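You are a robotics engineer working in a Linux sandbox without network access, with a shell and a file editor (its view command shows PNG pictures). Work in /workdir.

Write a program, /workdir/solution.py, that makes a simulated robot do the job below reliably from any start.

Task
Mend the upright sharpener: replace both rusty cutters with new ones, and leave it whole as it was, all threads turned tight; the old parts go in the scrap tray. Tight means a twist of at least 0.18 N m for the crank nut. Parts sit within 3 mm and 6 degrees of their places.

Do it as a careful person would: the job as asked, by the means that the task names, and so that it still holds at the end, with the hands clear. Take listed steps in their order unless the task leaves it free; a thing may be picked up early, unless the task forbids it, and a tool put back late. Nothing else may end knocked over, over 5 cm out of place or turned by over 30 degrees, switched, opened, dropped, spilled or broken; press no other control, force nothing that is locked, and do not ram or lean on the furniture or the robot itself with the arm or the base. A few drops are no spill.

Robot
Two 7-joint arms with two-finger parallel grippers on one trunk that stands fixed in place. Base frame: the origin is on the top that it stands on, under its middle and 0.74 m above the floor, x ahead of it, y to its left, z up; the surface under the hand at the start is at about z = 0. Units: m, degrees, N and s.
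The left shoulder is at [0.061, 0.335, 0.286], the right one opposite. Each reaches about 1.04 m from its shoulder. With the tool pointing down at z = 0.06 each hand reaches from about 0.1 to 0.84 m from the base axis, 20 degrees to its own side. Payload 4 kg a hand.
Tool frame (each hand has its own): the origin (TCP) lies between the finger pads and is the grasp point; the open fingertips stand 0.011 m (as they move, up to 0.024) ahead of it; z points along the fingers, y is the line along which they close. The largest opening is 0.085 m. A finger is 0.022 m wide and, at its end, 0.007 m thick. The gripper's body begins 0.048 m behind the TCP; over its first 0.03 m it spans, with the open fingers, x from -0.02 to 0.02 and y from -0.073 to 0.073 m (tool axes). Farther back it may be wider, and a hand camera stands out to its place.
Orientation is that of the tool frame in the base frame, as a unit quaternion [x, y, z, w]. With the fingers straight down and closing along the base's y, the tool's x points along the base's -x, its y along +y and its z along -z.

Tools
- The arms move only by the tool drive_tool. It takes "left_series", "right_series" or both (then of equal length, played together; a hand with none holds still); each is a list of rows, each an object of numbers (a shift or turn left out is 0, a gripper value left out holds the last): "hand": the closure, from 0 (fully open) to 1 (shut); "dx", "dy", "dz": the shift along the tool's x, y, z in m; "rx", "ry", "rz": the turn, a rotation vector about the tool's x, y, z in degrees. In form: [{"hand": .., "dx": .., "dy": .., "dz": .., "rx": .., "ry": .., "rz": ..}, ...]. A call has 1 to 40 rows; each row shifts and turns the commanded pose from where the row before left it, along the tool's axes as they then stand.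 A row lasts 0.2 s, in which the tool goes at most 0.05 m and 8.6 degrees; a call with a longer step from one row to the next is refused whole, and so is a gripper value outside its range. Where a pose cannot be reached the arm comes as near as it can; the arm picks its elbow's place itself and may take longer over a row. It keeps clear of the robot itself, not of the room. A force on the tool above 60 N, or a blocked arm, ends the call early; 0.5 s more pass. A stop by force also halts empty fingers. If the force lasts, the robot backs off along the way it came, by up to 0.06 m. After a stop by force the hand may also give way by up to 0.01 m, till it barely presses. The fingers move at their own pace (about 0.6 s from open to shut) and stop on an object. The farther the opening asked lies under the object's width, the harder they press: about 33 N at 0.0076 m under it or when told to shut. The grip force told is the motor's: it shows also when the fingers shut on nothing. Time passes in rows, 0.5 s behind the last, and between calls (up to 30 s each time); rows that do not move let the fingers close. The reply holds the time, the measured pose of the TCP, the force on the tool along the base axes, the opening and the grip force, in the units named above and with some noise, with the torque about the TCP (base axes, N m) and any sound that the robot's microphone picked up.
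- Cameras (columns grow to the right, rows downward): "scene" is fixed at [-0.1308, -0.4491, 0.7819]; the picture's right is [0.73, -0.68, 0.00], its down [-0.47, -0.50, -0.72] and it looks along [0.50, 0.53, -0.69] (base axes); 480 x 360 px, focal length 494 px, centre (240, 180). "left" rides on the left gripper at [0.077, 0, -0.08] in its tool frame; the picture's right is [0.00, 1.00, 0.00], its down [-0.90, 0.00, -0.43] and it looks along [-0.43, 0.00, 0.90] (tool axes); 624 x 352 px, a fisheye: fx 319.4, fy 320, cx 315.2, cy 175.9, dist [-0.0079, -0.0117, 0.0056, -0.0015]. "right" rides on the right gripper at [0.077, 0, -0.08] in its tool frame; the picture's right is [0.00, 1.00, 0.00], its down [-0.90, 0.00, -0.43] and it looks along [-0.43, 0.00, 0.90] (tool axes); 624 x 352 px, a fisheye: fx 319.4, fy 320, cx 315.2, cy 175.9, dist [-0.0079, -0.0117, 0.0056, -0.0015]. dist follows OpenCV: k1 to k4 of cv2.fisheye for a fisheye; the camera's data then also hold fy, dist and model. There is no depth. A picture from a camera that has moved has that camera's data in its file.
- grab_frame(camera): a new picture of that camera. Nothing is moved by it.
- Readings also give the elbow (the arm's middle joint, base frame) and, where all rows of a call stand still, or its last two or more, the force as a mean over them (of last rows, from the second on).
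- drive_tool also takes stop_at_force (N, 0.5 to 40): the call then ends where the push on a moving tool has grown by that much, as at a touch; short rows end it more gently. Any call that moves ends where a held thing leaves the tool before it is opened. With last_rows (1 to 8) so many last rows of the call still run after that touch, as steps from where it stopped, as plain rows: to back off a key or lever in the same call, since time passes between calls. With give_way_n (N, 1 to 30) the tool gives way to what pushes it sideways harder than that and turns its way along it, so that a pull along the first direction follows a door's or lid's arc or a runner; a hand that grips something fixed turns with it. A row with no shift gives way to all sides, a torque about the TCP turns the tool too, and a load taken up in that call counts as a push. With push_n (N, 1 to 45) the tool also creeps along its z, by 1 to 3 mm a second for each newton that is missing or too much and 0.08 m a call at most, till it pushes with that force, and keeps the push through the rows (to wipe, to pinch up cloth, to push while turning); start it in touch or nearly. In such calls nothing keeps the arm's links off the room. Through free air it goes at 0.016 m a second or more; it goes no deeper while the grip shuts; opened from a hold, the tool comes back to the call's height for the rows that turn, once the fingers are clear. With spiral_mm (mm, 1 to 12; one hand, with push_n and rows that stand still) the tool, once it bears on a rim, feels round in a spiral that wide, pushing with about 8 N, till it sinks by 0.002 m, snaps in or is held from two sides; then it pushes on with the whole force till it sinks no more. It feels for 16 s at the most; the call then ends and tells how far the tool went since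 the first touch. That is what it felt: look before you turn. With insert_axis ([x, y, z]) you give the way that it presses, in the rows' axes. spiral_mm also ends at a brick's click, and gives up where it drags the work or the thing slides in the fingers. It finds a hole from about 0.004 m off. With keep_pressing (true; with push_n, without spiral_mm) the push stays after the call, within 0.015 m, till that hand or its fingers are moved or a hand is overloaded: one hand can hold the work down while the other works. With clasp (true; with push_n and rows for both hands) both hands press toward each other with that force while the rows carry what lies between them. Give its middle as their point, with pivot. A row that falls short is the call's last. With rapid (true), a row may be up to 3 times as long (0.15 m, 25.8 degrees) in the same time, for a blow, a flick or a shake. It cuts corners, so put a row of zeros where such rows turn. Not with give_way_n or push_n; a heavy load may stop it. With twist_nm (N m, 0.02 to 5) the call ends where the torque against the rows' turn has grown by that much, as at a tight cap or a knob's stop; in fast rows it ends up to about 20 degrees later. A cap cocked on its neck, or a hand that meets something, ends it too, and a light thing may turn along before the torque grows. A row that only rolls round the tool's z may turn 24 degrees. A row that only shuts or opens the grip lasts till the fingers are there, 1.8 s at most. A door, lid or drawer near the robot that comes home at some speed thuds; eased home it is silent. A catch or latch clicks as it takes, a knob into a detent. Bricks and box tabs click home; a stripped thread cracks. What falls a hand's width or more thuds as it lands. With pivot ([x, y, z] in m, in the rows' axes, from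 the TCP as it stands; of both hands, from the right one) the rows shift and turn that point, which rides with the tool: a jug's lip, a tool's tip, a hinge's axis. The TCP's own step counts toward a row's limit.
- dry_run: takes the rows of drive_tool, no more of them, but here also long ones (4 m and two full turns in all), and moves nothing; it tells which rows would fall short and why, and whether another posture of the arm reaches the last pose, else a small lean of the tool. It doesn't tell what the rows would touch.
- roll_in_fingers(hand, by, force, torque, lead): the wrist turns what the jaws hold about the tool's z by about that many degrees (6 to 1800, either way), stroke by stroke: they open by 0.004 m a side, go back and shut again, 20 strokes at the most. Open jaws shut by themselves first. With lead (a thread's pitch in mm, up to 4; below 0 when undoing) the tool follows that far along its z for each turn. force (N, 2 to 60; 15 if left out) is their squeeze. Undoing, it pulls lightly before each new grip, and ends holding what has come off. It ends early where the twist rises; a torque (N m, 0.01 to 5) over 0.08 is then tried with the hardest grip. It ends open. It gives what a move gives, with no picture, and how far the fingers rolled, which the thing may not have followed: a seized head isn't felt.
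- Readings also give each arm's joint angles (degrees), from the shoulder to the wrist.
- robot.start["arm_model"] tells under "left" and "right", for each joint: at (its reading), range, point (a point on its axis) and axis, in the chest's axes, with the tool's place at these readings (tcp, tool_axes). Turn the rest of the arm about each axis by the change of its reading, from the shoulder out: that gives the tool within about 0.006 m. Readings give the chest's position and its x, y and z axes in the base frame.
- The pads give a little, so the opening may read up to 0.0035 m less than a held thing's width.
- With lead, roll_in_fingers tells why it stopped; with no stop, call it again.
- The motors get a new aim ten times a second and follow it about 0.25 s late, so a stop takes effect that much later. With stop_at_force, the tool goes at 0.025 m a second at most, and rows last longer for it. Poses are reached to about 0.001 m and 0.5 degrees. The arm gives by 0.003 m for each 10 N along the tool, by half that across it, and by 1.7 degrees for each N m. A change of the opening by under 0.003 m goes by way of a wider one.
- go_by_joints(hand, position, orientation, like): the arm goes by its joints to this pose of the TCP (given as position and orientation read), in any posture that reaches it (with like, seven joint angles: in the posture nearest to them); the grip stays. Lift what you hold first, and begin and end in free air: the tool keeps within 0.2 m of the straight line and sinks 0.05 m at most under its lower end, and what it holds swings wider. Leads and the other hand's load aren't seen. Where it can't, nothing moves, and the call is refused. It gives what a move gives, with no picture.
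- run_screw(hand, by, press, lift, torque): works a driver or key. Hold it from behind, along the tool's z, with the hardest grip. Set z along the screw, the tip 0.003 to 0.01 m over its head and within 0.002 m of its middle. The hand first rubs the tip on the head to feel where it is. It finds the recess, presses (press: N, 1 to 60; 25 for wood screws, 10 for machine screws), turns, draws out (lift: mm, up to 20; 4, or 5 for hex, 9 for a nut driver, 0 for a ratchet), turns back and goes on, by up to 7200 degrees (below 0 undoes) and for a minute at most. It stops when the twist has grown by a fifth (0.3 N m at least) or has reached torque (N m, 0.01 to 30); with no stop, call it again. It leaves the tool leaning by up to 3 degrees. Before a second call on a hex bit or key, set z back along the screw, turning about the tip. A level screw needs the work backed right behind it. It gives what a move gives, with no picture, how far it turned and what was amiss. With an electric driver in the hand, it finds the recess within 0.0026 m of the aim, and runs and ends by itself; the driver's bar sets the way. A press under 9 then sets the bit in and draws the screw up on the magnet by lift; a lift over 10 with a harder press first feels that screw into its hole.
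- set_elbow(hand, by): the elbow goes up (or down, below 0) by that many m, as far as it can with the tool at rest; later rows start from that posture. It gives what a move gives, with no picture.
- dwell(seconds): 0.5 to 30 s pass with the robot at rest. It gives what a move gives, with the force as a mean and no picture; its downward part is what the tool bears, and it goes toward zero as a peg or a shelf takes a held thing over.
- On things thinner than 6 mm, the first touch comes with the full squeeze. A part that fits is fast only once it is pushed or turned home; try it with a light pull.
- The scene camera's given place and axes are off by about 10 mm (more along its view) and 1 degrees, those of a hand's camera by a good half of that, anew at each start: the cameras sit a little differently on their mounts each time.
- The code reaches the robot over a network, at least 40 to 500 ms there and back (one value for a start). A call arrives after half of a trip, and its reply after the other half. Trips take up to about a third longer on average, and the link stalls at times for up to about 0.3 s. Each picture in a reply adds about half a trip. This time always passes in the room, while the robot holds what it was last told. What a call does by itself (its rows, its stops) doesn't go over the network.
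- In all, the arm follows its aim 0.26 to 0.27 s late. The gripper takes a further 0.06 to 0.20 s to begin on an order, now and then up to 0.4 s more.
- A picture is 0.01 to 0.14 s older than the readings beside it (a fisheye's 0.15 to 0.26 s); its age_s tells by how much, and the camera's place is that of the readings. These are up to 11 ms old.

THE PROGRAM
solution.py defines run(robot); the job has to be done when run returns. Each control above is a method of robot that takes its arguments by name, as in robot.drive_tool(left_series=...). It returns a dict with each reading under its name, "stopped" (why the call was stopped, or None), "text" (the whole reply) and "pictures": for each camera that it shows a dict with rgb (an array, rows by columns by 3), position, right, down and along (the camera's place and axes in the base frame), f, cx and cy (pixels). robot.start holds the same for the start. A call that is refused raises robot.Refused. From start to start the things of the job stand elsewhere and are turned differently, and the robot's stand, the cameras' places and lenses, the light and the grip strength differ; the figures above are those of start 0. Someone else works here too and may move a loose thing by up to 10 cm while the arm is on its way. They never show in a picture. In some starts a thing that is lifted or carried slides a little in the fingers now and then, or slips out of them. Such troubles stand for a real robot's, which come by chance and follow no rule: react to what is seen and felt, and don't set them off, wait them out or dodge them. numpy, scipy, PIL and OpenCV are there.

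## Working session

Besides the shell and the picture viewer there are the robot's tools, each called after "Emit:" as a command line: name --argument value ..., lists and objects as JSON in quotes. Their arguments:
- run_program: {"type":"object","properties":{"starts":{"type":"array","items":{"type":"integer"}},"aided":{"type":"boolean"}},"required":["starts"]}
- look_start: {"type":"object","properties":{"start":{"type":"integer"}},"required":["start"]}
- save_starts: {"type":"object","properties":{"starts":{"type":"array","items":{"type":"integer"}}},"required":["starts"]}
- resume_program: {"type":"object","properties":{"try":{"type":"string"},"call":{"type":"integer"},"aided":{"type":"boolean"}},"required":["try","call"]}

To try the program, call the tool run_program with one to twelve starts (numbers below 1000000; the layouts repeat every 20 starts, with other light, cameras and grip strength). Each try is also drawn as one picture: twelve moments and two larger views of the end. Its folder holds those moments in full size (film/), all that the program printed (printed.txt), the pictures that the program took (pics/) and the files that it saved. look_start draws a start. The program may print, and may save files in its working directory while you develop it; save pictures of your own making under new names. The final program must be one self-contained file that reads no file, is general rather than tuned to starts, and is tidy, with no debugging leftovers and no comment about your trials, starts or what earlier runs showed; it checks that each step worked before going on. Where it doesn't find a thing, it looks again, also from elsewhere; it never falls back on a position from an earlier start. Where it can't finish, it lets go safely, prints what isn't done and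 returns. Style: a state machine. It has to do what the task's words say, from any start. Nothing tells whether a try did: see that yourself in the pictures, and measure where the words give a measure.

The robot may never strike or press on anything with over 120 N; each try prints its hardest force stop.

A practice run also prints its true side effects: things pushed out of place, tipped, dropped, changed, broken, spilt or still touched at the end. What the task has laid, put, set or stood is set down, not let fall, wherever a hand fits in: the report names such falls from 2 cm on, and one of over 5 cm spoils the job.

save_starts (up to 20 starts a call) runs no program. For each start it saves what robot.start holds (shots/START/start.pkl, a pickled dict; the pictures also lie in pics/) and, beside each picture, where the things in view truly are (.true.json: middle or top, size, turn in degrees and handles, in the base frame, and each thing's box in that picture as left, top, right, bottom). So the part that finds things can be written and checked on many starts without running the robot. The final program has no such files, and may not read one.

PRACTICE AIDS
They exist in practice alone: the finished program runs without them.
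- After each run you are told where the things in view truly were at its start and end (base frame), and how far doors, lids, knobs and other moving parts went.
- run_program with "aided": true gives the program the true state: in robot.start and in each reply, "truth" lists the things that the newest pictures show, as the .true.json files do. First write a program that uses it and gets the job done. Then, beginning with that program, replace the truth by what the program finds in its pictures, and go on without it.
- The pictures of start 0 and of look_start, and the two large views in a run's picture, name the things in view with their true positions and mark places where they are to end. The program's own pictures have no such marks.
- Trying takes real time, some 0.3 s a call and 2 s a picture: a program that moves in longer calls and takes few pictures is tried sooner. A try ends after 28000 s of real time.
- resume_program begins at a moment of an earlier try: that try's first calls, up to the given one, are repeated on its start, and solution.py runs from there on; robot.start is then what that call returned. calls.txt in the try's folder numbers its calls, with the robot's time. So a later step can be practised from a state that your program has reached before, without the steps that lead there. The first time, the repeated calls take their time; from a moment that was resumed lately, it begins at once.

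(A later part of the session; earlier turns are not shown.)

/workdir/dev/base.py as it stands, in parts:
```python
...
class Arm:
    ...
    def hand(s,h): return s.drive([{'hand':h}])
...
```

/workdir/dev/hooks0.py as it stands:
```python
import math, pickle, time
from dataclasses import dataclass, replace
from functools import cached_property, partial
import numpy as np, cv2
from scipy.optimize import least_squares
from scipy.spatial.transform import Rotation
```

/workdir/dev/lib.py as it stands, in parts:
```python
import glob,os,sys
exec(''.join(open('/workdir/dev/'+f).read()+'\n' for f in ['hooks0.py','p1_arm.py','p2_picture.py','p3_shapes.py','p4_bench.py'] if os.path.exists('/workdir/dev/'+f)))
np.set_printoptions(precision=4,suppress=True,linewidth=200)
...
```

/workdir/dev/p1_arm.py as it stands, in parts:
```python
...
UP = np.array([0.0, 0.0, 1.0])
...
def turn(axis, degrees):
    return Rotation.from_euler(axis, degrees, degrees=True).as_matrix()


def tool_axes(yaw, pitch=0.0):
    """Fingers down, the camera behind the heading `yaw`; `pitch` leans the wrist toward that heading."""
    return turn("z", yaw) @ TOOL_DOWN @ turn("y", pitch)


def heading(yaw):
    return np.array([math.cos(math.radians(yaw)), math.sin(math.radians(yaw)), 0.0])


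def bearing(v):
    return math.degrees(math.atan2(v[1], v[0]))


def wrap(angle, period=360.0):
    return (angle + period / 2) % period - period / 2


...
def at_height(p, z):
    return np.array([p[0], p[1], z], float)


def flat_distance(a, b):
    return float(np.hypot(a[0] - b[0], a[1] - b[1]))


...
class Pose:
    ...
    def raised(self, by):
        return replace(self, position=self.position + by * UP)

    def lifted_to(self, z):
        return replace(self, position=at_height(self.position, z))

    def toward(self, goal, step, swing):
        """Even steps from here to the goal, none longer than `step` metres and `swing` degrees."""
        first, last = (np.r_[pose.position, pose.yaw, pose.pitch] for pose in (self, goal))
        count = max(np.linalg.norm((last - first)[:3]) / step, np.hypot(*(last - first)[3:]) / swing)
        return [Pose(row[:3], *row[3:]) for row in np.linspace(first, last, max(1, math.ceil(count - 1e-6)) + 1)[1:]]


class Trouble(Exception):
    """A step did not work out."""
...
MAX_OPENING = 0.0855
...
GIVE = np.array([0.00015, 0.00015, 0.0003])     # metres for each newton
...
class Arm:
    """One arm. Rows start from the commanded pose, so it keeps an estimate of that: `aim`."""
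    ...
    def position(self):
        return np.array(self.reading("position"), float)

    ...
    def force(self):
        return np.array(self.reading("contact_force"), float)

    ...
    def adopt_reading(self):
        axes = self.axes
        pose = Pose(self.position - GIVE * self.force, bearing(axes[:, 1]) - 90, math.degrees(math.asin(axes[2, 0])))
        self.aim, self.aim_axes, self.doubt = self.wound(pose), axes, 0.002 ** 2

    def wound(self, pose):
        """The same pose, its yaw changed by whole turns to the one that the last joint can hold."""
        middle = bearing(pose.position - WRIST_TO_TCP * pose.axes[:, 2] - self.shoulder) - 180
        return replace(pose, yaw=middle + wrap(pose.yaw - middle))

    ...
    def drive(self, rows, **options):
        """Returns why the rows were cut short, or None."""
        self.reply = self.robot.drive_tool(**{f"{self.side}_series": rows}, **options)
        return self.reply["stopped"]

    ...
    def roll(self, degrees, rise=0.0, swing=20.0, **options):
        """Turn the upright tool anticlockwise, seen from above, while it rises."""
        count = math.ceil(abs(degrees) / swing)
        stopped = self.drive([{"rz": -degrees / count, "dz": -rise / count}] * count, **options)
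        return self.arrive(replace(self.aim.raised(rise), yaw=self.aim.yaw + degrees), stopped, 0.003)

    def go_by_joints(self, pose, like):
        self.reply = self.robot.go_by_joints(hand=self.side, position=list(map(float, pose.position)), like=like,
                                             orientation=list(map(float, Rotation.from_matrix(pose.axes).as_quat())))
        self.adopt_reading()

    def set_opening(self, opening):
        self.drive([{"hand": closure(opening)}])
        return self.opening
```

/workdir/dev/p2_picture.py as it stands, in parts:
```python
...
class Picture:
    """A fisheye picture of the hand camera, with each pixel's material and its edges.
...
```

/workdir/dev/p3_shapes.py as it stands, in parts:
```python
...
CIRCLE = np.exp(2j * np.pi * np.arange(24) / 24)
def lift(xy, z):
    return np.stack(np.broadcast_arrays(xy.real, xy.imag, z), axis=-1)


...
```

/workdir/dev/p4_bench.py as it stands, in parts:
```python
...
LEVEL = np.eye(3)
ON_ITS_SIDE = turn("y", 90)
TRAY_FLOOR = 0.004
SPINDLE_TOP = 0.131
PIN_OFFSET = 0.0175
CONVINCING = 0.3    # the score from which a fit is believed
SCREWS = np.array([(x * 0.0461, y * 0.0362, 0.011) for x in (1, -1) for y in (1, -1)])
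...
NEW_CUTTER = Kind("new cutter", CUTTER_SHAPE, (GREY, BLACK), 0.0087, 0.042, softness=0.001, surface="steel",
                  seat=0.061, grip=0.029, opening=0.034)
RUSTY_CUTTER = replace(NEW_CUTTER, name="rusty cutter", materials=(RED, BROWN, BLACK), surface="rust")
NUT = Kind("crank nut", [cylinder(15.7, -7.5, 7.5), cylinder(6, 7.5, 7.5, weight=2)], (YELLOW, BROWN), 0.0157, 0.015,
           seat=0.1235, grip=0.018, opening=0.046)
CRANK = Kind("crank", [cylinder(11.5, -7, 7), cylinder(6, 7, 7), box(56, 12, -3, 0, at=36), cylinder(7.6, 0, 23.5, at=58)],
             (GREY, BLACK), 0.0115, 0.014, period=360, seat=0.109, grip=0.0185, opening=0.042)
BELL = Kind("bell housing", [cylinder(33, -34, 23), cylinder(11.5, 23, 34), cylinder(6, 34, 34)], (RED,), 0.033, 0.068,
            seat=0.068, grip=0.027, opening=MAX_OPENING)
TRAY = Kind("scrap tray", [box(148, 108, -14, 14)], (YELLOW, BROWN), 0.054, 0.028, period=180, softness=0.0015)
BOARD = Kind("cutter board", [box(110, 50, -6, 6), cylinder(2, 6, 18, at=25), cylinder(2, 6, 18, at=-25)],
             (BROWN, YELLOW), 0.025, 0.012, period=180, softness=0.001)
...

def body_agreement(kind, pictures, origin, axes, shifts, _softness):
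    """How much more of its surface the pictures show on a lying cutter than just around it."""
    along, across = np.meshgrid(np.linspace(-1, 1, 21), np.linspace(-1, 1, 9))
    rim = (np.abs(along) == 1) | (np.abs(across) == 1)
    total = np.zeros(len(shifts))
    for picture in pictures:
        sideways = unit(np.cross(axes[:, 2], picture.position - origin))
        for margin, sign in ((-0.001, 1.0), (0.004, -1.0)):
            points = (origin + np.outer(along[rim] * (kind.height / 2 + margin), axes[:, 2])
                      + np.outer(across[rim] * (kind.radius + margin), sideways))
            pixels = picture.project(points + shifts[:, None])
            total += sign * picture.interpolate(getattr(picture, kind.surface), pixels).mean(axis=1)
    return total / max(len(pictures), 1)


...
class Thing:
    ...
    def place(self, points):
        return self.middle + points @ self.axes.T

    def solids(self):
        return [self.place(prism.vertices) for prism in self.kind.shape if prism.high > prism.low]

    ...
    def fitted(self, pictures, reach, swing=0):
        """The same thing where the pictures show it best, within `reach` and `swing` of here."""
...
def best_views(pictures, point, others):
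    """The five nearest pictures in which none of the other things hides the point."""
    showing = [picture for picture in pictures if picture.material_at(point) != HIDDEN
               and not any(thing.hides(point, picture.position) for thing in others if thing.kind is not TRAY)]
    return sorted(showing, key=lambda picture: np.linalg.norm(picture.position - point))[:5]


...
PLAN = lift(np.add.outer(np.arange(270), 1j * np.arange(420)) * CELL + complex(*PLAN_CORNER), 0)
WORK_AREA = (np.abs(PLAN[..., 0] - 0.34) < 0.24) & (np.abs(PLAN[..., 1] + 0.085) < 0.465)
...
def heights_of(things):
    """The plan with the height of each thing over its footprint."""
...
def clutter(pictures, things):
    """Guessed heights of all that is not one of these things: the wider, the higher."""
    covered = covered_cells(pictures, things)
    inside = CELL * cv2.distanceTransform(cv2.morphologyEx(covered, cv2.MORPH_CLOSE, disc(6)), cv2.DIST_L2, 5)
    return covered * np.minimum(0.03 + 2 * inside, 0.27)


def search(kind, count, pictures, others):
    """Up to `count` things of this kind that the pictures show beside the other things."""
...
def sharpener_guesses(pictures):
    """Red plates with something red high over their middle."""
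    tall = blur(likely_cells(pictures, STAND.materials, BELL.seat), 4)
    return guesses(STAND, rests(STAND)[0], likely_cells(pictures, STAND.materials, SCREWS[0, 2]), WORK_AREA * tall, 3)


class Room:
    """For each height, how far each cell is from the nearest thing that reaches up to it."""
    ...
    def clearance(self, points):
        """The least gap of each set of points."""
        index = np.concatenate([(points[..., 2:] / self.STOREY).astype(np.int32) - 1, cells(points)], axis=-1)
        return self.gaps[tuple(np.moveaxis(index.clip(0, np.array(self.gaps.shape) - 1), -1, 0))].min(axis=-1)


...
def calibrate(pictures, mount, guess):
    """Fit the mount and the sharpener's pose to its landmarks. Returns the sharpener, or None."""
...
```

```bash
cd /workdir/dev; cut -c1-250 ../runs/010*/printed.txt | grep -v '11r\| 1r' | sed -n '6,16p;30,70p'; grep -h -o 'stopped[^|]*' ../runs/0*/calls.txt | sort | uniq -c | sort -rn | head -8
```

```text
   T: [('crank nut', [0.442, 0.045, 0.153], -82.0, 0, [0.145, 0.16])]
[389.9] 4r  [0.3294, -0.0206, 0.1675] ypr [-0.2 -0.1 -0.2] F [-0.1, -0.8, -0.4] T [0.0, 0.0, -0.02] w 0.0318 32.9  
[392.1] 10r [4] [0.3291, -0.0202, 0.155] ypr [-0.2 -0.  -0.2] F [-0.2, 1.1, 0.0] T [0.03, 0.0, 0.0] w 0.0318 32.2 stopped in row 6 (right hand): the force on the tool changed by as muc 
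   T: [('crank nut', [0.331, -0.02, 0.139], -81.0, 1, [0.131, 0.147])]
[399.3] 2r [8, 4] [0.3291, -0.02, 0.15] ypr [-1.1  0.3 -0.3] F [-0.9, -0.2, 1.1] T [-0.01, 0.03, 0.0] w 0.0314 32.8 stopped in row 2 (right hand): it sank and bears again, or is held fro 
   >> the right tool went since the first touch: [0.0004, 0.0001, -0.0004]
   T: [('crank nut', [0.33, -0.02, 0.134], -79.0, 0, [0.127, 0.142])]
[406.0] 10r [4, 0.12] [0.3308, -0.0204, 0.1488] ypr [158.8   0.    0.2] F [3.2, 0.5, 2.3] T [0.02, -0.01, 0.04] w 0.0306 32.6  
   T: [('crank', [0.331, -0.048, 0.116], -88.0, 5, [0.097, 0.135]), ('crank nut', [0.33, -0.02, 0.133], 82.0, 0, [0.126, 0.141])]
[415.5] 10r [0.12] [0.3307, -0.0202, 0.1462] ypr [158.7   0.    0.2] F [3.3, -1.6, -0.3] T [0.13, -0.1, 0.01] w 0.0313 32.0  
   T: [('crank', [0.331, -0.048, 0.116], -88.0, 5, [0.097, 0.135]), ('crank nut', [0.33, -0.02, 0.132], -121.0, 0, [0.125, 0.14])]
   T: [('crank', [0.331, -0.048, 0.116], -88.0, 4, [0.098, 0.135]), ('crank nut', [0.33, -0.02, 0.125], -80.0, 0, [0.118, 0.133])]
[485.6] 10r [0.12] [0.3315, -0.0206, 0.1378] ypr [158.6   0.2  -0. ] F [4.7, -1.4, -0.3] T [0.24, -0.06, -0.02] w 0.0312 32.9  
   T: [('crank', [0.331, -0.047, 0.117], -88.0, 2, [0.1, 0.134]), ('crank nut', [0.33, -0.02, 0.124], 82.0, 0, [0.117, 0.132])]
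[494.1] 10r [0.12] [0.3299, -0.0202, 0.1367] ypr [-1.675e+02 -1.000e-01  1.000e-01] F [-2.1, 1.7, 0.3] T [-0.06, 0.01, -0.16] w 0.0304 32.9 stopped in row 10 (right hand): the torque grew by the amount asked; t 
   T: [('crank', [0.331, -0.047, 0.117], -88.0, 0, [0.102, 0.133]), ('crank nut', [0.33, -0.02, 0.123], -92.0, 0, [0.116, 0.131])]
[495.8] 4r  [0.3299, -0.0202, 0.1367] ypr [-1.671e+02 -2.000e-01  1.000e-01] F [-1.7, 0.5, 0.7] T [-0.11, 0.01, -0.07] w 0.0304 32.7  
[497.1] 25r [0.1] [0.3299, -0.0201, 0.1367] ypr [-1.678e+02 -2.000e-01  1.000e-01] F [-1.5, 0.7, -0.1] T [-0.04, -0.01, -0.11] w 0.0304 33.1 stopped in row 2 (right hand): the torque grew by the amount asked; th 
   T: [('crank', [0.331, -0.047, 0.117], -88.0, 0, [0.102, 0.133]), ('crank nut', [0.33, -0.02, 0.123], -93.0, 0, [0.116, 0.131])]
[498.8] 4r  [0.3299, -0.0201, 0.1367] ypr [-167.6   -0.3    0.2] F [-0.4, -0.4, 0.0] T [0.02, 0.04, -0.12] w 0.0304 32.6  
[500.1] 25r [0.2] [0.3299, -0.0201, 0.1367] ypr [-168.2   -0.3    0.2] F [-0.3, 0.2, 1.0] T [0.07, 0.1, -0.27] w 0.0304 32.1 stopped in row 3 (right hand): the torque grew by the amount asked; th 
   T: [('crank', [0.331, -0.047, 0.117], -88.0, 0, [0.102, 0.133]), ('crank nut', [0.33, -0.02, 0.123], -93.0, 0, [0.116, 0.131])]
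[501.9] 4r  [0.3299, -0.0201, 0.1367] ypr [-1.681e+02 -1.000e-01  2.000e-01] F [0.5, 0.6, -0.5] T [0.08, 0.02, -0.12] w 0.0304 33.1  
[503.3] 25r [0.3] [0.3299, -0.0201, 0.1367] ypr [-1.698e+02 -2.000e-01  1.000e-01] F [-0.3, 0.0, -0.2] T [-0.04, -0.06, -0.1] w 0.0304 33.1 stopped in row 3 (right hand): the torque grew by the amount asked; th 
   T: [('crank', [0.331, -0.047, 0.117], -88.0, 0, [0.102, 0.133]), ('crank nut', [0.33, -0.02, 0.123], -95.0, 0, [0.116, 0.131])]
[505.0] 4r  [0.3299, -0.0201, 0.1367] ypr [-1.696e+02 -2.000e-01  1.000e-01] F [0.2, -0.1, 0.3] T [0.05, 0.05, -0.14] w 0.0304 32.7  
   T: [('bell housing', [0.33, -0.02, 0.068], -90.0, 0, [0.034, 0.102]), ('crank', [0.331, -0.047, 0.117], -88.0, 0, [0.102, 0.133]), ('crank nut', [0.33, -0.02, 0.123], -94.0, 0, [0.116, 0.131])]
```

```bash
cd /workdir/dev
sed -i 's/^CONVINCING = 0.3 /CONVINCING = 0.33/' p4_bench.py
cat > p5_hand.py <<'E'
# ---------------------------------------------------------------- grips
# A grip is the hand's Pose relative to a thing whose middle is the origin and whose yaw is 0.

SHUT_TIP = 0.024            # how far the shut fingertips stand ahead of the TCP
PAD = 0.015                 # and the middle of what they hold
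TRAVEL_HEIGHT = 0.150       # all that is carried stays above this
HOVER = 0.040               # the fingers clear a thing when they are this far over their grip
LEAN = 22.0
STEEP_GRIP = Pose(np.array([0.016, 0.0, 0.016]), 0.0, 55.0)


def hand_points(opening):
    """Points over the fingers, the gripper's body, the camera and the wrist, in the tool frame."""
    def slab(xs, ys, z):
        return lift(np.add.outer(xs, 1j * np.asarray(ys)).ravel(), z)

    tip, inner = SHUT_TIP - 0.013 * (opening / MAX_OPENING) ** 2, opening / 2
    parts = [slab((-0.011, 0, 0.011), np.outer((1, -1), (inner, inner + thick / 2, min(inner + thick, 0.073))).ravel(), tip - back)
             for back, thick in ((0, 0.008), (0.011, 0.012), (0.022, 0.016), (0.035, 0.025), (0.047, 0.034), (0.058, 0.048))]
    parts += [slab(np.linspace(-0.02, 0.02, 4), np.linspace(-0.073, 0.073, 13), -0.048)]
    parts += [slab(np.linspace(0.045, 0.105, 6), np.linspace(-0.045, 0.045, 8), z) for z in (-0.06, -0.13)]
    parts += [lift(radius * CIRCLE, z) for radius, z in ((0.045, -0.078), (0.05, -0.13), (0.06, -0.17), (0.08, -0.23), (0.08, -0.31))]
    return np.vstack(parts)


def grip_from_above(kind, yaw, pitch, upright=True, along=0.0):
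    height = kind.grip if upright else 0.0175
    pad = np.array([along, 0, height - PAD + 0.011 * abs(math.sin(math.radians(pitch))) * (height < 0.02)])
    return Pose(pad - PAD * tool_axes(yaw, pitch)[:, 2], yaw, pitch)


def grips_for(thing, lean=0.0):
    """The ways to take a loose thing from above, each with a cost: best as it sits in the sharpener."""
    if not thing.upright:
        ways = [(yaw, along, 40 * abs(along) + yaw / 900) for yaw in (0, 180) for along in (0, -0.008, 0.008)]
    elif thing.kind.period:
        ways = [(0, 0, 0), (180, 0, 1.5)]
    else:
        ways = [(yaw, 0, abs(yaw) / 900) for yaw in range(-180, 180, 15)]
    return [(grip_from_above(thing.kind, yaw, pitch, thing.upright, along), cost + 1.5 * abs(pitch - lean) / LEAN)
            for yaw, along, cost in ways for pitch in (0, -LEAN, LEAN)]


def hand_pose(grip, middle, yaw):
    return Pose(middle + turn("z", yaw) @ grip.position, yaw + grip.yaw, grip.pitch)


@dataclass
class Load:
    """What the hand holds, and how."""
    kind: Kind
    grip: Pose
    upright: bool
    width: float

    @property
    def rest_height(self):
        return self.kind.height / 2 if self.upright else self.kind.radius

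    def thing_at(self, middle, yaw):
        return Thing(self.kind, middle, turn("z", yaw) @ (LEVEL if self.upright else ON_ITS_SIDE))

    def points(self):
        return (np.vstack(self.thing_at(np.zeros(3), 0).solids())[::3] - self.grip.position) @ self.grip.axes

    def stood_up(self):
        """The same hold on a lying cutter once the wrist has swung its top end up."""
        grip = Pose(ON_ITS_SIDE.T @ self.grip.position, 0.0, self.grip.pitch - 90)
        return replace(self, grip=grip, upright=True)


# ---------------------------------------------------------------- the working hand

class Hand:
    """The right hand with its camera, and what it knows of the bench."""

    def __init__(self, robot):
        self.robot, self.arm = robot, Arm(robot, "right")
        self.mount = np.zeros(6)
        self.things, self.load = [], None
        self.clutter = np.zeros(PLAN.shape[:2], np.float32)

    # ---- planning

    def room(self, *without):
        heights = np.maximum(self.clutter, heights_of([thing for thing in self.things if thing not in without]))
        for side in (1, -1):
            heights[np.linalg.norm((PLAN - self.arm.shoulder * (1, side, 1))[..., :2], axis=2) < 0.06] = 1.0
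        return Room(heights)

    def points(self, opening):
        return np.vstack([hand_points(opening)] + ([self.load.points()] if self.load else []))

    @staticmethod
    def travel_level(points, axes):
        return TRAVEL_HEIGHT - (points @ axes[2]).min()

    def ease(self, room, points, grip, middles, yaw, ample=0.012):
        """How well the hand can come down to that grip on a thing at each of the middles; -inf if not at all."""
        pose = hand_pose(grip, np.atleast_2d(middles), yaw)
        over = pose.position * (1, 1, 0) + self.travel_level(points, pose.axes) * UP
        strain = np.maximum(self.arm.strain(pose.position, pose.axes), self.arm.strain(over, pose.axes))
        gap = room.clearance(pose.position[:, None] + points @ pose.axes.T)
        return np.where((strain < 1) & (gap > 0.002), 4 * np.minimum(gap / ample, 1) - strain, -np.inf)

    def best_grip(self, thing, grips):
        """The easiest of the (grip, cost) pairs, or None if the hand has no way in."""
        room, points = self.room(thing), hand_points(thing.kind.opening)
        merits = [self.ease(room, points, grip, thing.middle, thing.yaw)[0] - cost for grip, cost in grips]
        return grips[int(np.argmax(merits))][0] if np.isfinite(max(merits)) else None

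    def best_site(self, room, spots, yaws, next_grip=None, costs=0.0):
        """Where the load can be set down, and taken again with `next_grip`: (middle, yaw)."""
        load, merits = self.load, []
        for yaw in yaws:
            merit = self.ease(room, self.points(load.kind.opening), load.grip, spots, yaw, 0.025)
            if next_grip:
                merit += self.ease(room, hand_points(load.kind.opening), next_grip, spots, yaw, 0.025)
            merits.append(merit)
        merits = np.array(merits) - costs
        if not np.isfinite(merits).any():
            raise Trouble(f"there is no room for the {load.kind.name}")
        i, k = np.unravel_index(merits.argmax(), merits.shape)
        return spots[k], yaws[i]

    # ---- moving

    def move(self, *waypoints, **options):
        stopped = self.arm.move(*waypoints, **options)
        self.check_load()
        return stopped

    def go(self, *waypoints, **options):
        stopped = self.move(*waypoints, **options)
        if stopped:
            raise Trouble(f"the hand did not get through ({stopped})")

    def glide(self, pose, force=6.0, **options):
        """Go there slowly, expecting to touch nothing."""
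        self.go(self.arm.wound(pose), stop_at_force=force, **options)

    def touch(self, pose, early, late, force=3.0):
        """Come down till something is met, between `early` over the pose and `late` under it; returns how far over."""
        pose = self.arm.wound(pose)
        if not (self.move(pose.raised(early), stop_at_force=force + 2)
                or self.move(pose.raised(-late), step=0.002, stop_at_force=force)):
            raise Trouble("nothing was met where it should be")
        return self.arm.position[2] - pose.position[2]

    def check_load(self):
        if self.load and self.arm.opening < self.load.width - 0.005:
            name, self.load = self.load.kind.name, None
            raise Trouble(f"the {name} slipped from the fingers")

    def travel(self, goal, opening=None):
        """Go over everything, to the goal or to a place right above it."""
        points, room = self.points(max(self.arm.opening, opening or 0)), self.room()
        start, goal = self.arm.aim, self.arm.wound(goal)
        start, goal = (pose.lifted_to(max(pose.position[2], self.travel_level(points, pose.axes))) for pose in (start, goal))

        def cost(route):
            poses = [pose for first, last in zip(route, route[1:]) for pose in first.toward(last, 0.02, 15)]
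            gap = min(room.clearance(pose.position + points @ pose.axes.T) for pose in poses)
            return max(self.arm.strain(pose.position, pose.axes) for pose in poses) + 0.01 * len(poses) + 3 * (gap < 0.015)

        corners = ([], [replace(goal, position=start.position)], [replace(start, position=goal.position)])
        route = min(([pose.raised(extra) for pose in (start, *corner, goal)] for extra in (0, 0.06) for corner in corners), key=cost)
        if route[0].position[2] > self.arm.aim.position[2] + 0.002:
            self.go(route[0])
        self.go(*route[1:], goal, opening=opening)

    # ---- looking

    def look(self):
        self.arm.drive([{}])
        self.check_load()
        shot = self.robot.grab_frame(camera=self.arm.side)["pictures"][self.arm.side]
        return Picture(shot, self.arm.opening, self.mount)

    def refit(self, thing, pictures, reach, swing=12):
        """Correct a known thing's pose by the pictures."""
        seen = thing.fitted(pictures, reach, swing)
        if seen.score < CONVINCING:
            raise Trouble(f"the {thing.kind.name} is not seen where it was")
        shift = flat_distance(seen.middle, thing.middle)
        thing.middle, thing.axes = seen.middle, seen.axes
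        return shift

    def close_in(self, thing, grip):
        """Bring the open fingers just over a loose thing, looking on the way. Returns the pictures."""
        self.travel(hand_pose(grip, thing.middle, thing.yaw), thing.kind.opening)
        pictures = [self.look()]
        self.refit(thing, pictures, 0.012)
        for _ in range(3):
            self.glide(hand_pose(grip, thing.middle, thing.yaw).raised(HOVER))
            pictures.append(self.look())
            if self.refit(thing, pictures[-1:], 0.006, 6) < 0.003:
                return pictures
        raise Trouble(f"the {thing.kind.name} does not keep still")

    # ---- taking and putting

    def squeeze(self, kind):
        width = self.arm.set_opening(0)
        if not -0.005 < width - 2 * kind.radius < 0.003:
            self.arm.set_opening(kind.opening)
            raise Trouble(f"the fingers did not close on the {kind.name}")
        return width

    def grasp(self, thing, grip):
        """From above, come down round the thing and close on it."""
        pose = self.arm.wound(hand_pose(grip, thing.middle, thing.yaw))
        if flat_distance(pose.position, self.arm.aim.position) > 0.001:
            self.glide(pose.lifted_to(self.arm.aim.position[2]))
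        self.glide(pose, force=4.0)
        self.hold(thing, self.squeeze(thing.kind))

    def hold(self, thing, width):
        """Note how the thing sits in the fingers, which have drawn it to their middle."""
        aim, across = self.arm.aim, self.arm.aim.axes[:, 1]
        offset = self.arm.position - thing.middle
        offset = turn("z", -thing.yaw) @ (offset - (offset @ across) * across)
        yaw = aim.yaw - thing.yaw
        self.load = Load(thing.kind, Pose(offset, yaw if thing.upright else 180 * round(yaw / 180), aim.pitch), thing.upright, width)
        self.things.remove(thing)

    def lift_off(self, height):
        self.glide(self.arm.aim.raised(height), force=15.0)

    def pick(self, thing, grips):
        grip = self.best_grip(thing, grips)
        if grip is None:
            raise Trouble(f"the hand has no way to the {thing.kind.name}")
        self.close_in(thing, grip)
        self.grasp(thing, grip)
        self.lift_off(0.02)

    def release(self, middle, yaw):
        """Ease off, open and rise clear. Returns the thing that was held."""
        if self.arm.force[2] > 3:
            self.move(self.arm.aim.raised(GIVE[2] * (self.arm.force[2] - 1)), step=0.002)
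        thing, self.load = self.load.thing_at(middle, yaw), None
        self.things.append(thing)
        self.arm.set_opening(thing.kind.opening)
        self.glide(self.arm.aim.raised(HOVER))
        return thing

    def set_down(self, middle, yaw):
        pose = hand_pose(self.load.grip, middle, yaw)
        self.travel(pose)
        if self.touch(pose, 0.008, 0.012) > 0.015:
            raise Trouble(f"something is in the way of the {self.load.kind.name}")
        return self.release(middle, yaw)

    def park(self, near, facing, next_grip):
        """Set the load down on the bare table, with space around it, and check that it stands there."""
        room, load = self.room(), self.load
        spots = PLAN[::4, ::4][WORK_AREA[::4, ::4]] + load.rest_height * UP
        space = room.clearance(spots[:, None] * (1, 1, 0)) - load.kind.radius
        spots, space = spots[space > 0.015], space[space > 0.015]
        yaws = facing + np.arange(-180, 180, 20)
        costs = (np.abs(yaws - facing)[:, None] / 180 + 3 * np.linalg.norm((spots - near)[:, :2], axis=1)
                 + 40 * np.maximum(0.06 - space, 0))
        thing = self.set_down(*self.best_site(room, spots, yaws, next_grip, costs))
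        if load.grip.pitch > -30:
            self.refit(thing, [self.look()], 0.008)
E
cat > p6_job.py <<'E'
# ---------------------------------------------------------------- the job

LEFT_REST = (Pose(np.array([0.40, 0.58, 0.35]), 125), [-35, 20, 0, 85, 0, 75, 90])
RIGHT_REST = (Pose(np.array([0.44, -0.32, 0.35]), -85), [5, 15, 0, 95, 0, 70, 90])
SURVEY = [Pose(np.array(row[:3]), *row[3:]) for row in (
    (0.42, -0.38, 0.28, -50, 0), (0.42, -0.30, 0.28, -170, 0), (0.38, -0.08, 0.26, -180, 0), (0.36, 0.16, 0.26, -180, 0),
    (0.27, 0.19, 0.26, -140, 0), (0.28, 0.12, 0.25, 0, 15), (0.32, -0.07, 0.25, -10, 15), (0.34, -0.28, 0.24, -60, 20))]
CAMERA_IN_TOOL = np.array([0.077, 0.0, -0.08])
INVENTORY = {TRAY: 1, BOARD: 1, BELL: 1, CRANK: 1, NUT: 1, RUSTY_CUTTER: 2, NEW_CUTTER: 2}

THREAD_PITCH = 0.00175
THREAD_LENGTH = 0.011       # how far the nut rises before it is off
STROKE = 270.0
SNUG, TIGHT = 0.12, 0.26    # N m; the task asks for 0.18
MAX_TROUBLES = 10


class State(Enum):
    FIND_SHARPENER = "finding the sharpener"
    REMOVE_NUT = "taking off the crank nut"
    REMOVE_CRANK = "taking off the crank"
    REMOVE_BELL = "taking off the bell housing"
    SCRAP_CUTTERS = "putting the rusty cutters in the scrap tray"
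    FIT_CUTTERS = "fitting the new cutters"
    FIT_BELL = "fitting the bell housing"
    FIT_CRANK = "fitting the crank"
    FIT_NUT = "fitting and tightening the crank nut"
    INSPECT = "the last check"
    RECOVER = "looking again"
    GIVE_UP = "giving up"
    DONE = "done"


class Repair:
    """The state machine. Each state works from what is known of the bench, so it can be run again."""

    def __init__(self, robot):
        self.hand, self.left = Hand(robot), Arm(robot, "left")
        self.arm = self.hand.arm
        self.stand = self.crank_yaw = None
        self.tip = SHUT_TIP
        self.interrupted, self.troubles = None, 0

    def run(self):
        handlers = {
            State.FIND_SHARPENER: self.find_sharpener, State.REMOVE_NUT: self.remove_nut,
            State.REMOVE_CRANK: self.remove_crank, State.REMOVE_BELL: self.remove_bell,
            State.SCRAP_CUTTERS: self.scrap_cutters, State.FIT_CUTTERS: self.fit_cutters,
            State.FIT_BELL: self.fit_bell, State.FIT_CRANK: self.fit_crank, State.FIT_NUT: self.fit_nut,
            State.INSPECT: self.inspect, State.RECOVER: self.recover, State.GIVE_UP: self.give_up}
        state = State.FIND_SHARPENER
        while state is not State.DONE:
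            try:
                state = handlers[state]()
            except (Trouble, self.hand.robot.Refused) as trouble:
                print(f"Trouble while {state.value}: {trouble}")
                self.troubles += 1
                self.interrupted = self.interrupted if state is State.RECOVER else state
                state = State.RECOVER if self.troubles <= MAX_TROUBLES else State.GIVE_UP

    # ---- what is where

    def seats(self, kind):
        """Things of this kind as they sit in the sharpener."""
        offsets = (PIN_OFFSET, -PIN_OFFSET) if kind in (NEW_CUTTER, RUSTY_CUTTER) else (0,)
        axes = turn("z", self.crank_yaw) if kind is CRANK else self.stand.axes
        return [Thing(kind, self.stand.place(np.array([offset, 0, kind.seat])), axes) for offset in offsets]

    def is_mounted(self, thing):
        return flat_distance(thing.middle, self.stand.middle) < 0.025 and thing.middle[2] > 0.04

    def is_scrapped(self, thing):
        return any((np.abs((thing.middle - tray.middle) @ tray.axes)[:2] < (0.07, 0.05)).all() for tray in self.known(TRAY))

    def known(self, kind):
        return [thing for thing in self.hand.things if thing.kind is kind]

    def mounted(self, kind):
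        return [thing for thing in self.known(kind) if self.is_mounted(thing)]

    def free_seats(self, kind):
        taken = [thing.middle for thing in self.hand.things]
        return [seat for seat in self.seats(kind) if all(np.linalg.norm(seat.middle - middle) > 0.008 for middle in taken)]

    def loose(self, kind):
        things = [thing for thing in self.known(kind) if not self.is_mounted(thing)]
        if not things:
            raise Trouble(f"no {kind.name} was found")
        return max(things, key=lambda thing: thing.upright + thing.score)

    # ---- looking round

    def survey(self):
        """Pictures of the whole bench, from other places each time."""
        shift, pictures = 0.03 * min(self.troubles, 1) * heading(137.5 * self.troubles), []
        for pose in SURVEY:
            self.hand.travel(replace(pose, position=pose.position + shift), opening=0)
            pictures.append(self.hand.look())
        return pictures

    def views_of(self, point):
        """Close pictures from four sides and from above."""
        poses = [Pose(at_height(point, 0.175), bearing(point - self.arm.shoulder) - turned) for turned in (70, 150, 230, 310)]
        poses.append(Pose(at_height(point, 0.27) - tool_axes(-130, 15) @ CAMERA_IN_TOOL, -130, 15))
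        pictures = []
        for pose in poses:
            self.hand.travel(pose, opening=NUT.opening)
            pictures.append(self.hand.look())
        return pictures

    def take_stock(self, pictures):
        """Find all that is not known to be in the sharpener, and what else is in the way."""
        things = self.hand.things
        things[:] = [self.stand] + [thing for thing in things if self.is_mounted(thing)]
        for kind, count in INVENTORY.items():
            if len(self.known(kind)) < count:
                things += search(kind, count - len(self.known(kind)), pictures, things)
        self.hand.clutter = clutter(pictures, things)
        for kind in INVENTORY:
            for seat in self.free_seats(kind) if kind.seat and len(self.known(kind)) < INVENTORY[kind] else ():
                if seat.fitted(best_views(pictures, seat.middle + kind.height / 2 * UP, things), 0.002).score > CONVINCING:
                    things.append(seat)

    def feel_top(self):
        """The height of the top of the nut, or of the spindle if that is higher."""
        pose = Pose(at_height(self.stand.middle, SPINDLE_TOP + self.tip), self.stand.yaw)
        self.hand.travel(pose.raised(0.022), opening=0)
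        top = SPINDLE_TOP + self.hand.touch(pose, 0.018, 0.005)
        self.hand.go(pose.raised(0.022))
        return top

    # ---- moving parts

    def park(self):
        load = self.hand.load
        next_grip = grip_from_above(load.kind, 0, 0) if load.upright else STEEP_GRIP
        self.hand.park(self.stand.middle, self.crank_yaw, next_grip)

    def unmount(self, thing, pitch=0.0):
        """Draw a part up off its pin or the spindle."""
        grip = self.hand_way(thing, [grip_from_above(thing.kind, yaw, pitch * side) for yaw, side in ((0, 1), (180, -1))])
        self.hand.travel(hand_pose(grip, thing.middle, thing.yaw), thing.kind.opening)
        self.hand.grasp(thing, grip)
        self.hand.lift_off(SPINDLE_TOP + 0.005 - (thing.middle[2] - thing.kind.height / 2))

    def hand_way(self, thing, grips):
        poses = [hand_pose(grip, thing.middle, thing.yaw) for grip in grips]
        return grips[int(np.argmin([self.arm.strain(pose.position, pose.axes) for pose in poses]))]

    def stand_up(self, cutter):
        """Take a step toward having a lying cutter stand with its gear up."""
        grip = self.hand.best_grip(cutter, grips_for(cutter))
        if grip is None:
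            raise Trouble("the hand has no way to the lying cutter")
        pictures = self.hand.close_in(cutter, grip)
        flutes = slant(cutter, pictures[1:], -1) - slant(cutter, pictures[1:], 1)
        if abs(flutes) < 0.1:
            raise Trouble("the ends of the lying cutter cannot be told apart")
        if flutes < 0:
            cutter.axes, grip = turn("z", 180) @ cutter.axes, hand_pose(grip, np.zeros(3), 180)
        steep = self.hand.ease(self.hand.room(cutter), hand_points(NEW_CUTTER.opening), STEEP_GRIP, cutter.middle, cutter.yaw)[0] > 3
        if steep:
            grip = STEEP_GRIP
            self.hand.travel(hand_pose(grip, cutter.middle, cutter.yaw))
        self.hand.grasp(cutter, grip)
        self.hand.lift_off(0.02)
        if steep:
            self.hand.load = self.hand.load.stood_up()
        self.park()

    def mounting_yaw(self, seat):
        """The load's yaw in the seat that the hand can give it, or None."""
        load = self.hand.load
        if load.kind is NEW_CUTTER:
            yaws = seat.yaw - load.grip.yaw + np.array([0, 180])
        else:
            yaws = seat.yaw + np.arange(0, 1 if load.kind.period else 360, 30)
        for yaw in yaws if abs(load.grip.pitch) < 3 else ():
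            pose = hand_pose(load.grip, seat.middle, yaw)
            if self.arm.strain(pose.position, pose.axes) < 0.8:
                return yaw
        return None

    def fetch(self, seat):
        """Take a loose part in a grip that lets it into its seat. Returns its yaw there."""
        for _ in range(5):
            thing = self.loose(seat.kind)
            if not thing.upright:
                self.stand_up(thing)
                continue
            self.hand.pick(thing, grips_for(thing))
            yaw = self.mounting_yaw(seat)
            if yaw is not None:
                return yaw
            self.park()
        raise Trouble(f"no good grip on the {seat.kind.name} was found")

    def mount(self, seat, entry, slack):
        """Lower a loose part into its seat. It first meets its pin `entry` higher."""
        yaw = self.fetch(seat)
        pose = hand_pose(self.hand.load.grip, seat.middle, yaw)
        self.hand.travel(pose)
        self.hand.glide(pose.raised(entry + 0.012))
        if self.hand.touch(pose, 0.005, 0.012) > slack:
            self.arm.drive([{}, {}], push_n=8, spiral_mm=5)
            self.arm.adopt_reading()
            self.hand.check_load()
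            if self.arm.position[2] - pose.position[2] > slack + 0.004:
                raise Trouble(f"the {seat.kind.name} does not go down into its seat")
        self.hand.release(seat.middle, yaw)

    def scrap(self):
        """Stand the load in the tray, after a look at where the tray is now."""
        tray, load = self.loose(TRAY), self.hand.load
        for looked in (False, True):
            inside = lift(np.add.outer(np.linspace(-0.044, 0.044, 12), 1j * np.linspace(-0.024, 0.024, 7)).ravel(), 0)
            spots = tray.place(inside) * (1, 1, 0) + (TRAY_FLOOR + load.rest_height) * UP
            site = self.hand.best_site(self.hand.room(tray), spots, np.arange(-180, 180, 15))
            if not looked:
                self.hand.travel(hand_pose(load.grip, *site))
                self.hand.refit(tray, [self.hand.look()], 0.015)
        self.hand.set_down(*site)

    # ---- the nut

    def round_the_nut(self, top, end):
        """Open fingers round the nut, the wrist wound to one end (+1 or -1) of its stroke."""
        yaw = bearing(self.stand.middle - self.arm.shoulder) - 180 + end * STROKE / 2
        pose = Pose(at_height(self.stand.middle, top - NUT.height / 2 + NUT.grip), yaw)
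        self.hand.travel(pose, NUT.opening)
        self.hand.glide(pose)
        return pose

    def wind_back(self, pose):
        self.arm.set_opening(NUT.opening)
        if self.arm.roll(pose.yaw - self.arm.aim.yaw):
            raise Trouble("the open fingers met something beside the nut")
        if np.linalg.norm(self.arm.aim.position - pose.position) > 0.0007:
            self.hand.glide(pose)

    def nut_is_fast(self):
        """Try the nut with a light pull."""
        pose, rest = self.arm.aim, self.arm.force[2]
        self.arm.move(pose.raised(0.003 + GIVE[2] * max(rest, 0)), step=0.002)
        fast = self.arm.force[2] < -3.5
        if fast:
            self.arm.move(pose.raised(GIVE[2] * max(rest, 0)), step=0.002)
        return fast

    def unscrew(self, nut):
        top, rise = self.feel_top(), THREAD_PITCH * STROKE / 360
        pose = self.round_the_nut(top, -1)
        while top < SPINDLE_TOP + THREAD_LENGTH + 3 * rise:
            width = self.hand.squeeze(NUT)
            if self.arm.roll(STROKE, rise):
                raise Trouble("the nut does not turn")
            top, pose = top + rise, pose.raised(rise)
            if top > SPINDLE_TOP + THREAD_LENGTH - rise and not self.nut_is_fast():
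                nut.middle, nut.axes = self.arm.position - NUT.grip * UP, turn("z", self.arm.aim.yaw)
                self.hand.hold(nut, width)
                return self.hand.lift_off(0.012)
            self.wind_back(pose)
        raise Trouble("the nut does not come off")

    def start_thread(self, pose):
        """Press and turn till the nut has caught. Returns how far it has been turned."""
        for strokes in range(1, 4):
            self.hand.squeeze(NUT)
            cocked = self.arm.roll(-STROKE, push_n=4, twist_nm=SNUG)
            self.arm.adopt_reading()
            fast = not cocked and self.nut_is_fast()
            if cocked:
                self.arm.roll(pose.yaw - self.arm.aim.yaw)
            elif not fast:
                self.hand.touch(self.arm.aim, 0.0, 0.008)
            self.wind_back(pose)
            if fast:
                return STROKE
        raise Trouble("the nut does not catch the thread")

    def run_down(self, pose, top):
        """Screw the nut down till it is snug, slowly over the last part."""
        lowest = NUT.seat + NUT.grip - 0.001
        while top > SPINDLE_TOP - 0.004:
            near = top < SPINDLE_TOP + 0.0025
            stroke = 200.0 if near else STROKE
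            drop = THREAD_PITCH * stroke / 360
            self.hand.squeeze(NUT)
            snug = self.arm.roll(-stroke, -drop, swing=5.0 if near else 20.0, twist_nm=SNUG)
            top -= drop
            pose = pose.lifted_to(max(top - NUT.height / 2 + NUT.grip, lowest))
            self.wind_back(pose)
            if snug and near:
                return
        raise Trouble("the nut does not get snug")

    def tighten(self):
        """Turn till the twist is there, and once more to see that the nut stays put."""
        for _ in range(4):
            self.hand.squeeze(NUT)
            start = self.arm.aim.yaw
            reached = self.arm.roll(-40.0, swing=1.0, twist_nm=TIGHT)
            turned = start - self.arm.aim.yaw
            self.arm.set_opening(NUT.opening)
            if reached and turned < 3:
                return
        raise Trouble("the nut does not get tight")

    # ---- the states

    def find_sharpener(self):
        for arm, (pose, posture) in ((self.left, LEFT_REST), (self.arm, RIGHT_REST)):
            if arm.aim.position[2] < pose.position[2]:
                arm.move(arm.aim.lifted_to(pose.position[2]))
            arm.go_by_joints(pose, posture)
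        pictures = self.survey()
        self.hand.clutter = np.zeros_like(self.hand.clutter)
        guess = next(sharpener_guesses(pictures), None)
        if guess is None:
            raise Trouble("the sharpener is not seen")
        close = self.views_of(guess.middle)
        stand = calibrate(pictures + close, self.hand.mount, guess)
        if stand is None:
            raise Trouble("the sharpener's screws and nut are not made out")
        stand.axes = turn("z", wrap(stand.yaw + 90, 180) - 90)
        crank = max((Thing(CRANK, stand.middle + CRANK.seat * UP, turn("z", yaw)).fitted(close, 0.001, 12)
                     for yaw in range(-180, 180, 30)), key=lambda thing: thing.score)
        self.stand, self.crank_yaw = stand, crank.yaw
        self.hand.things[:] = [seat for kind in (RUSTY_CUTTER, BELL, CRANK, NUT) for seat in self.seats(kind)]
        self.take_stock(pictures + close)
        if len(self.known(NEW_CUTTER)) < 2 or not self.known(TRAY):
            raise Trouble("the new cutters and the tray are not all seen")
        return State.REMOVE_NUT

    def remove_nut(self):
        for nut in self.mounted(NUT):
            self.unscrew(nut)
            self.park()
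        return State.REMOVE_CRANK

    def remove_crank(self):
        for crank in self.mounted(CRANK):
            self.unmount(crank)
            self.park()
        return State.REMOVE_BELL

    def remove_bell(self):
        for bell in self.mounted(BELL):
            self.unmount(bell)
            self.park()
        return State.SCRAP_CUTTERS

    def scrap_cutters(self):
        for cutter in self.known(RUSTY_CUTTER):
            if self.is_mounted(cutter):
                self.unmount(cutter, math.copysign(LEAN, (cutter.middle - self.stand.middle) @ cutter.axes[:, 0]))
            elif not self.is_scrapped(cutter):
                self.hand.pick(cutter, grips_for(cutter, -LEAN))
            else:
                continue
            self.scrap()
        if len(self.known(RUSTY_CUTTER)) < 2:
            raise Trouble("a rusty cutter is missing")
        return State.FIT_CUTTERS

    def fit_cutters(self):
        for seat in self.free_seats(NEW_CUTTER):
            self.mount(seat, 0.030, 0.004)
        return State.FIT_BELL

    def fit_bell(self):
        for seat in self.free_seats(BELL):
            self.mount(seat, 0.097, 0.004)
        return State.FIT_CRANK

    def fit_crank(self):
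        for seat in self.free_seats(CRANK):
            self.mount(seat, 0.030, 0.004)
        return State.FIT_NUT

    def fit_nut(self):
        for seat in self.free_seats(NUT):
            self.mount(replace(seat, middle=seat.middle + THREAD_LENGTH * UP), 0.005, 0.002)
            self.mounted(NUT)[0].middle = seat.middle
        top = self.feel_top()
        pose = self.round_the_nut(top, 1)
        if top > SPINDLE_TOP + THREAD_LENGTH - 0.002:
            top -= THREAD_PITCH * self.start_thread(pose) / 360
        self.run_down(pose, top)
        self.tighten()
        return State.INSPECT

    def inspect(self):
        top = self.feel_top()
        if top > SPINDLE_TOP + 0.002:
            raise Trouble("the nut stands too high")
        self.hand.travel(self.arm.aim.lifted_to(0.3))
        print("The sharpener is mended.")
        return State.DONE

    def let_go(self):
        """Empty the hand without dropping anything, and raise it."""
        if self.hand.load:
            self.hand.glide(self.arm.aim.lifted_to(max(self.arm.aim.position[2], 0.21)), force=20.0)
            self.park()
        self.arm.set_opening(max(self.arm.opening, 0.03))
        self.hand.glide(self.arm.aim.lifted_to(max(self.arm.aim.position[2], 0.18)), force=20.0)

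    def recover(self):
        self.let_go()
        if self.stand is None:
            return State.FIND_SHARPENER
        self.take_stock(self.survey() + self.views_of(self.stand.middle))
        return State.REMOVE_NUT if self.interrupted is State.FIND_SHARPENER else self.interrupted

    def give_up(self):
        try:
            self.let_go()
        except (Trouble, self.hand.robot.Refused) as trouble:
            print(f"The hand is not clear: {trouble}")
        steps = list(State)
        print("Not done:", "; ".join(state.value for state in steps[steps.index(self.interrupted):steps.index(State.RECOVER)]))
        return State.DONE


def run(robot):
    Repair(robot).run()
E
cat > p0_head.py <<'E'
"""Mend the upright sharpener: take it apart, swap its two cutters, and put it together again.

The right hand does the work and its camera all the looking; the left arm only keeps out of the way.
Lengths are in metres and angles in degrees, in the base frame, unless a name says otherwise.
"""
import math
from dataclasses import dataclass, replace
from enum import Enum
from functools import cached_property, partial

import cv2
import numpy as np
from scipy.optimize import least_squares
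from scipy.spatial.transform import Rotation
E
cat > hooks.py <<'E'
# ==== DEV HOOKS
import pickle, time, traceback
_log=open('log.txt','w')
def _w(*a): print(*a,file=_log,flush=True)
np.set_printoptions(precision=4,suppress=True,linewidth=250)
_NAMES=('crank nut','crank','bell housing','new cutter','rusty cutter','scrap tray','cutter board')
class _Spy:
    def __init__(s,r): s.r=r; s.start=r.start; s.Refused=r.Refused; s.n=0; s.np=0; s.last=r.start; s.truth=None
    def __getattr__(s,name):
        f=getattr(s.r,name)
        def g(**k):
            l=f(**k); s.n+=1
            if name=='grab_frame':
                s.np+=1; pic=dict(l['pictures']['right']); pic.update(width=s.last['right_grip_width'],truth=l.get('truth'))
                if DEV.get('save'): pickle.dump(pic,open('v_%03d.pkl'%s.np,'wb'))
                s.truth=l.get('truth'); _w('  #%d picture %d'%(s.n,s.np)); return l
            s.last=l; rows=k.get('right_series',[])
            ax=Rotation.from_quat(l['right_orientation']).as_matrix()
            extra=' | '.join(x for x in l['text'].split('\n') if not x.startswith(('left_','right_','chest','clock','stopped','truth')) and 'joints allow' not in x)
            _w('  #%d [%.0f]'%(s.n,l['clock']),'' if name=='drive_tool' else name,'%dr'%len(rows),{a:b for a,b in k.items() if a not in ('right_series','left_series','like','position','orientation')} or '',l['right_position'],'y%.1f p%.1f'%(bearing(ax[:,1])-90,math.degrees(math.asin(ax[2,0]))),'F',l['right_contact_force'],'Tz',l['right_wrist_torque'][2],'w',l['right_grip_width'],'J',[round(j) for j in l['right_joint angles']],(l['stopped'] or '')[:110],extra[:200])
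            return l
        return g
def _trace(cls,*names):
    for name in names:
        def wrap_(f,name=name):
            def g(self,*a,**k):
                _w('>',name,*[x.kind.name+' '+str(x.middle)+' y%.0f'%x.yaw+('' if x.upright else ' L') for x in a if isinstance(x,Thing)])
                try: r=f(self,*a,**k)
                except Trouble as e: _w('! TROUBLE in',name,e); raise
                if isinstance(r,(float,bool,np.bool_)): _w('<',name,np.round(r,4))
                if name=='take_stock': _w('  stock',*['\n     %s %s y%.0f %s %.2f'%(t.kind.name,t.middle,t.yaw,'' if t.upright else 'L',t.score) for t in self.hand.things])
                if name=='hold': _w('  load',self.load.grip,self.load.width)
                if name in ('take_stock','release','hold','find_sharpener'):
                    R=_S['repair']; pickle.dump(dict(things=[(t.kind.name,t.middle,t.axes) for t in R.hand.things],mount=R.hand.mount,clutter=R.hand.clutter.astype(np.float16) if name=='take_stock' else None),open('k_%03d.pkl'%_S['spy'].np,'wb')) if name=='take_stock' else 0
                return r
            return g
        setattr(cls,name,wrap_(getattr(cls,name)))
_trace(Repair,*[n for n,v in vars(Repair).items() if callable(v) and n not in ('__init__','run','seats','is_mounted','is_scrapped','known','mounted','free_seats','loose','hand_way','wind_back')])
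_trace(Hand,'close_in','grasp','hold','release','set_down','touch','pick')
_refit=Hand.refit
def _r(self,thing,pictures,reach,swing=12):
    seen=thing.fitted(pictures,reach,swing); T=[t for t in (_S['spy'].truth or []) if t['name']==thing.kind.name and 'centre' in t]
    t=min(T,key=lambda t:flat_distance(t['centre'],seen.middle),default=None)
    _w('  fit',thing.kind.name,'%.2f'%seen.score,seen.middle,'y%.1f'%seen.yaw,'shift',np.round((seen.middle-thing.middle)[:2]*1000,1),*(('err',np.round((seen.middle-t['centre'])[:2]*1000,1),t['yaw'],t['tilt']) if t else ()))
    return _refit(self,thing,pictures,reach,swing)
Hand.refit=_r
_slant=slant
def slant(*a):
    v=_slant(*a); _w('  slant',a[2],round(v,2)); return v
_S={}
def run(robot):
    spy=_Spy(robot); R=Repair(spy); _S.update(spy=spy,repair=R); t0=time.time()
    try: R.run()
    except Exception: _w(traceback.format_exc()); print(traceback.format_exc()[-600:])
    print('clock %.0f real %.0f calls %d troubles %d'%(spy.last['clock'],time.time()-t0,spy.n,R.troubles))
E
cat > build.sh <<'E'
#!/bin/bash
# build.sh final | dev "DEV dict"
cd /workdir/dev
python3 - "$@" <<'P'
import sys
parts=['p0_head.py','p1_arm.py','p2_picture.py','p3_shapes.py','p4_bench.py','p5_hand.py','p6_job.py']
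s='\n\n\n'.join(open(p).read().strip('\n') for p in parts)+'\n'
if sys.argv[1]!='final': s+='\nDEV=%s\n'%(sys.argv[2] if len(sys.argv)>2 else '{}')+open('hooks.py').read()+(open(sys.argv[3]).read() if len(sys.argv)>3 else '')
open('/workdir/solution.py','w').write(s); compile(s,'s','exec'); print(len(s.split('\n')),'lines')
P
E
chmod +x build.sh; ./build.sh dev "dict(save=1,)"; sed -i "s/'hooks0.py','p1_arm.py','p2_picture.py','p3_shapes.py','p4_bench.py'/'p0_head.py','p1_arm.py','p2_picture.py','p3_shapes.py','p4_bench.py','p5_hand.py','p6_job.py'/; s/^import glob,os,sys/import glob,os,sys,pickle,time/" lib.py; sed -i 's/^MAX_TROUBLES = 10/MAX_TROUBLES = 3/' p6_job.py;  ./build.sh dev "dict(save=1,)"; python3 -m pyflakes ../solution.py 2>&1 | head; df -h /workdir | tail -1
```

```text
1482 lines
1482 lines
python3.13: No module named pyflakes
/dev/vda        252G  1.9G   80G   3% /
```

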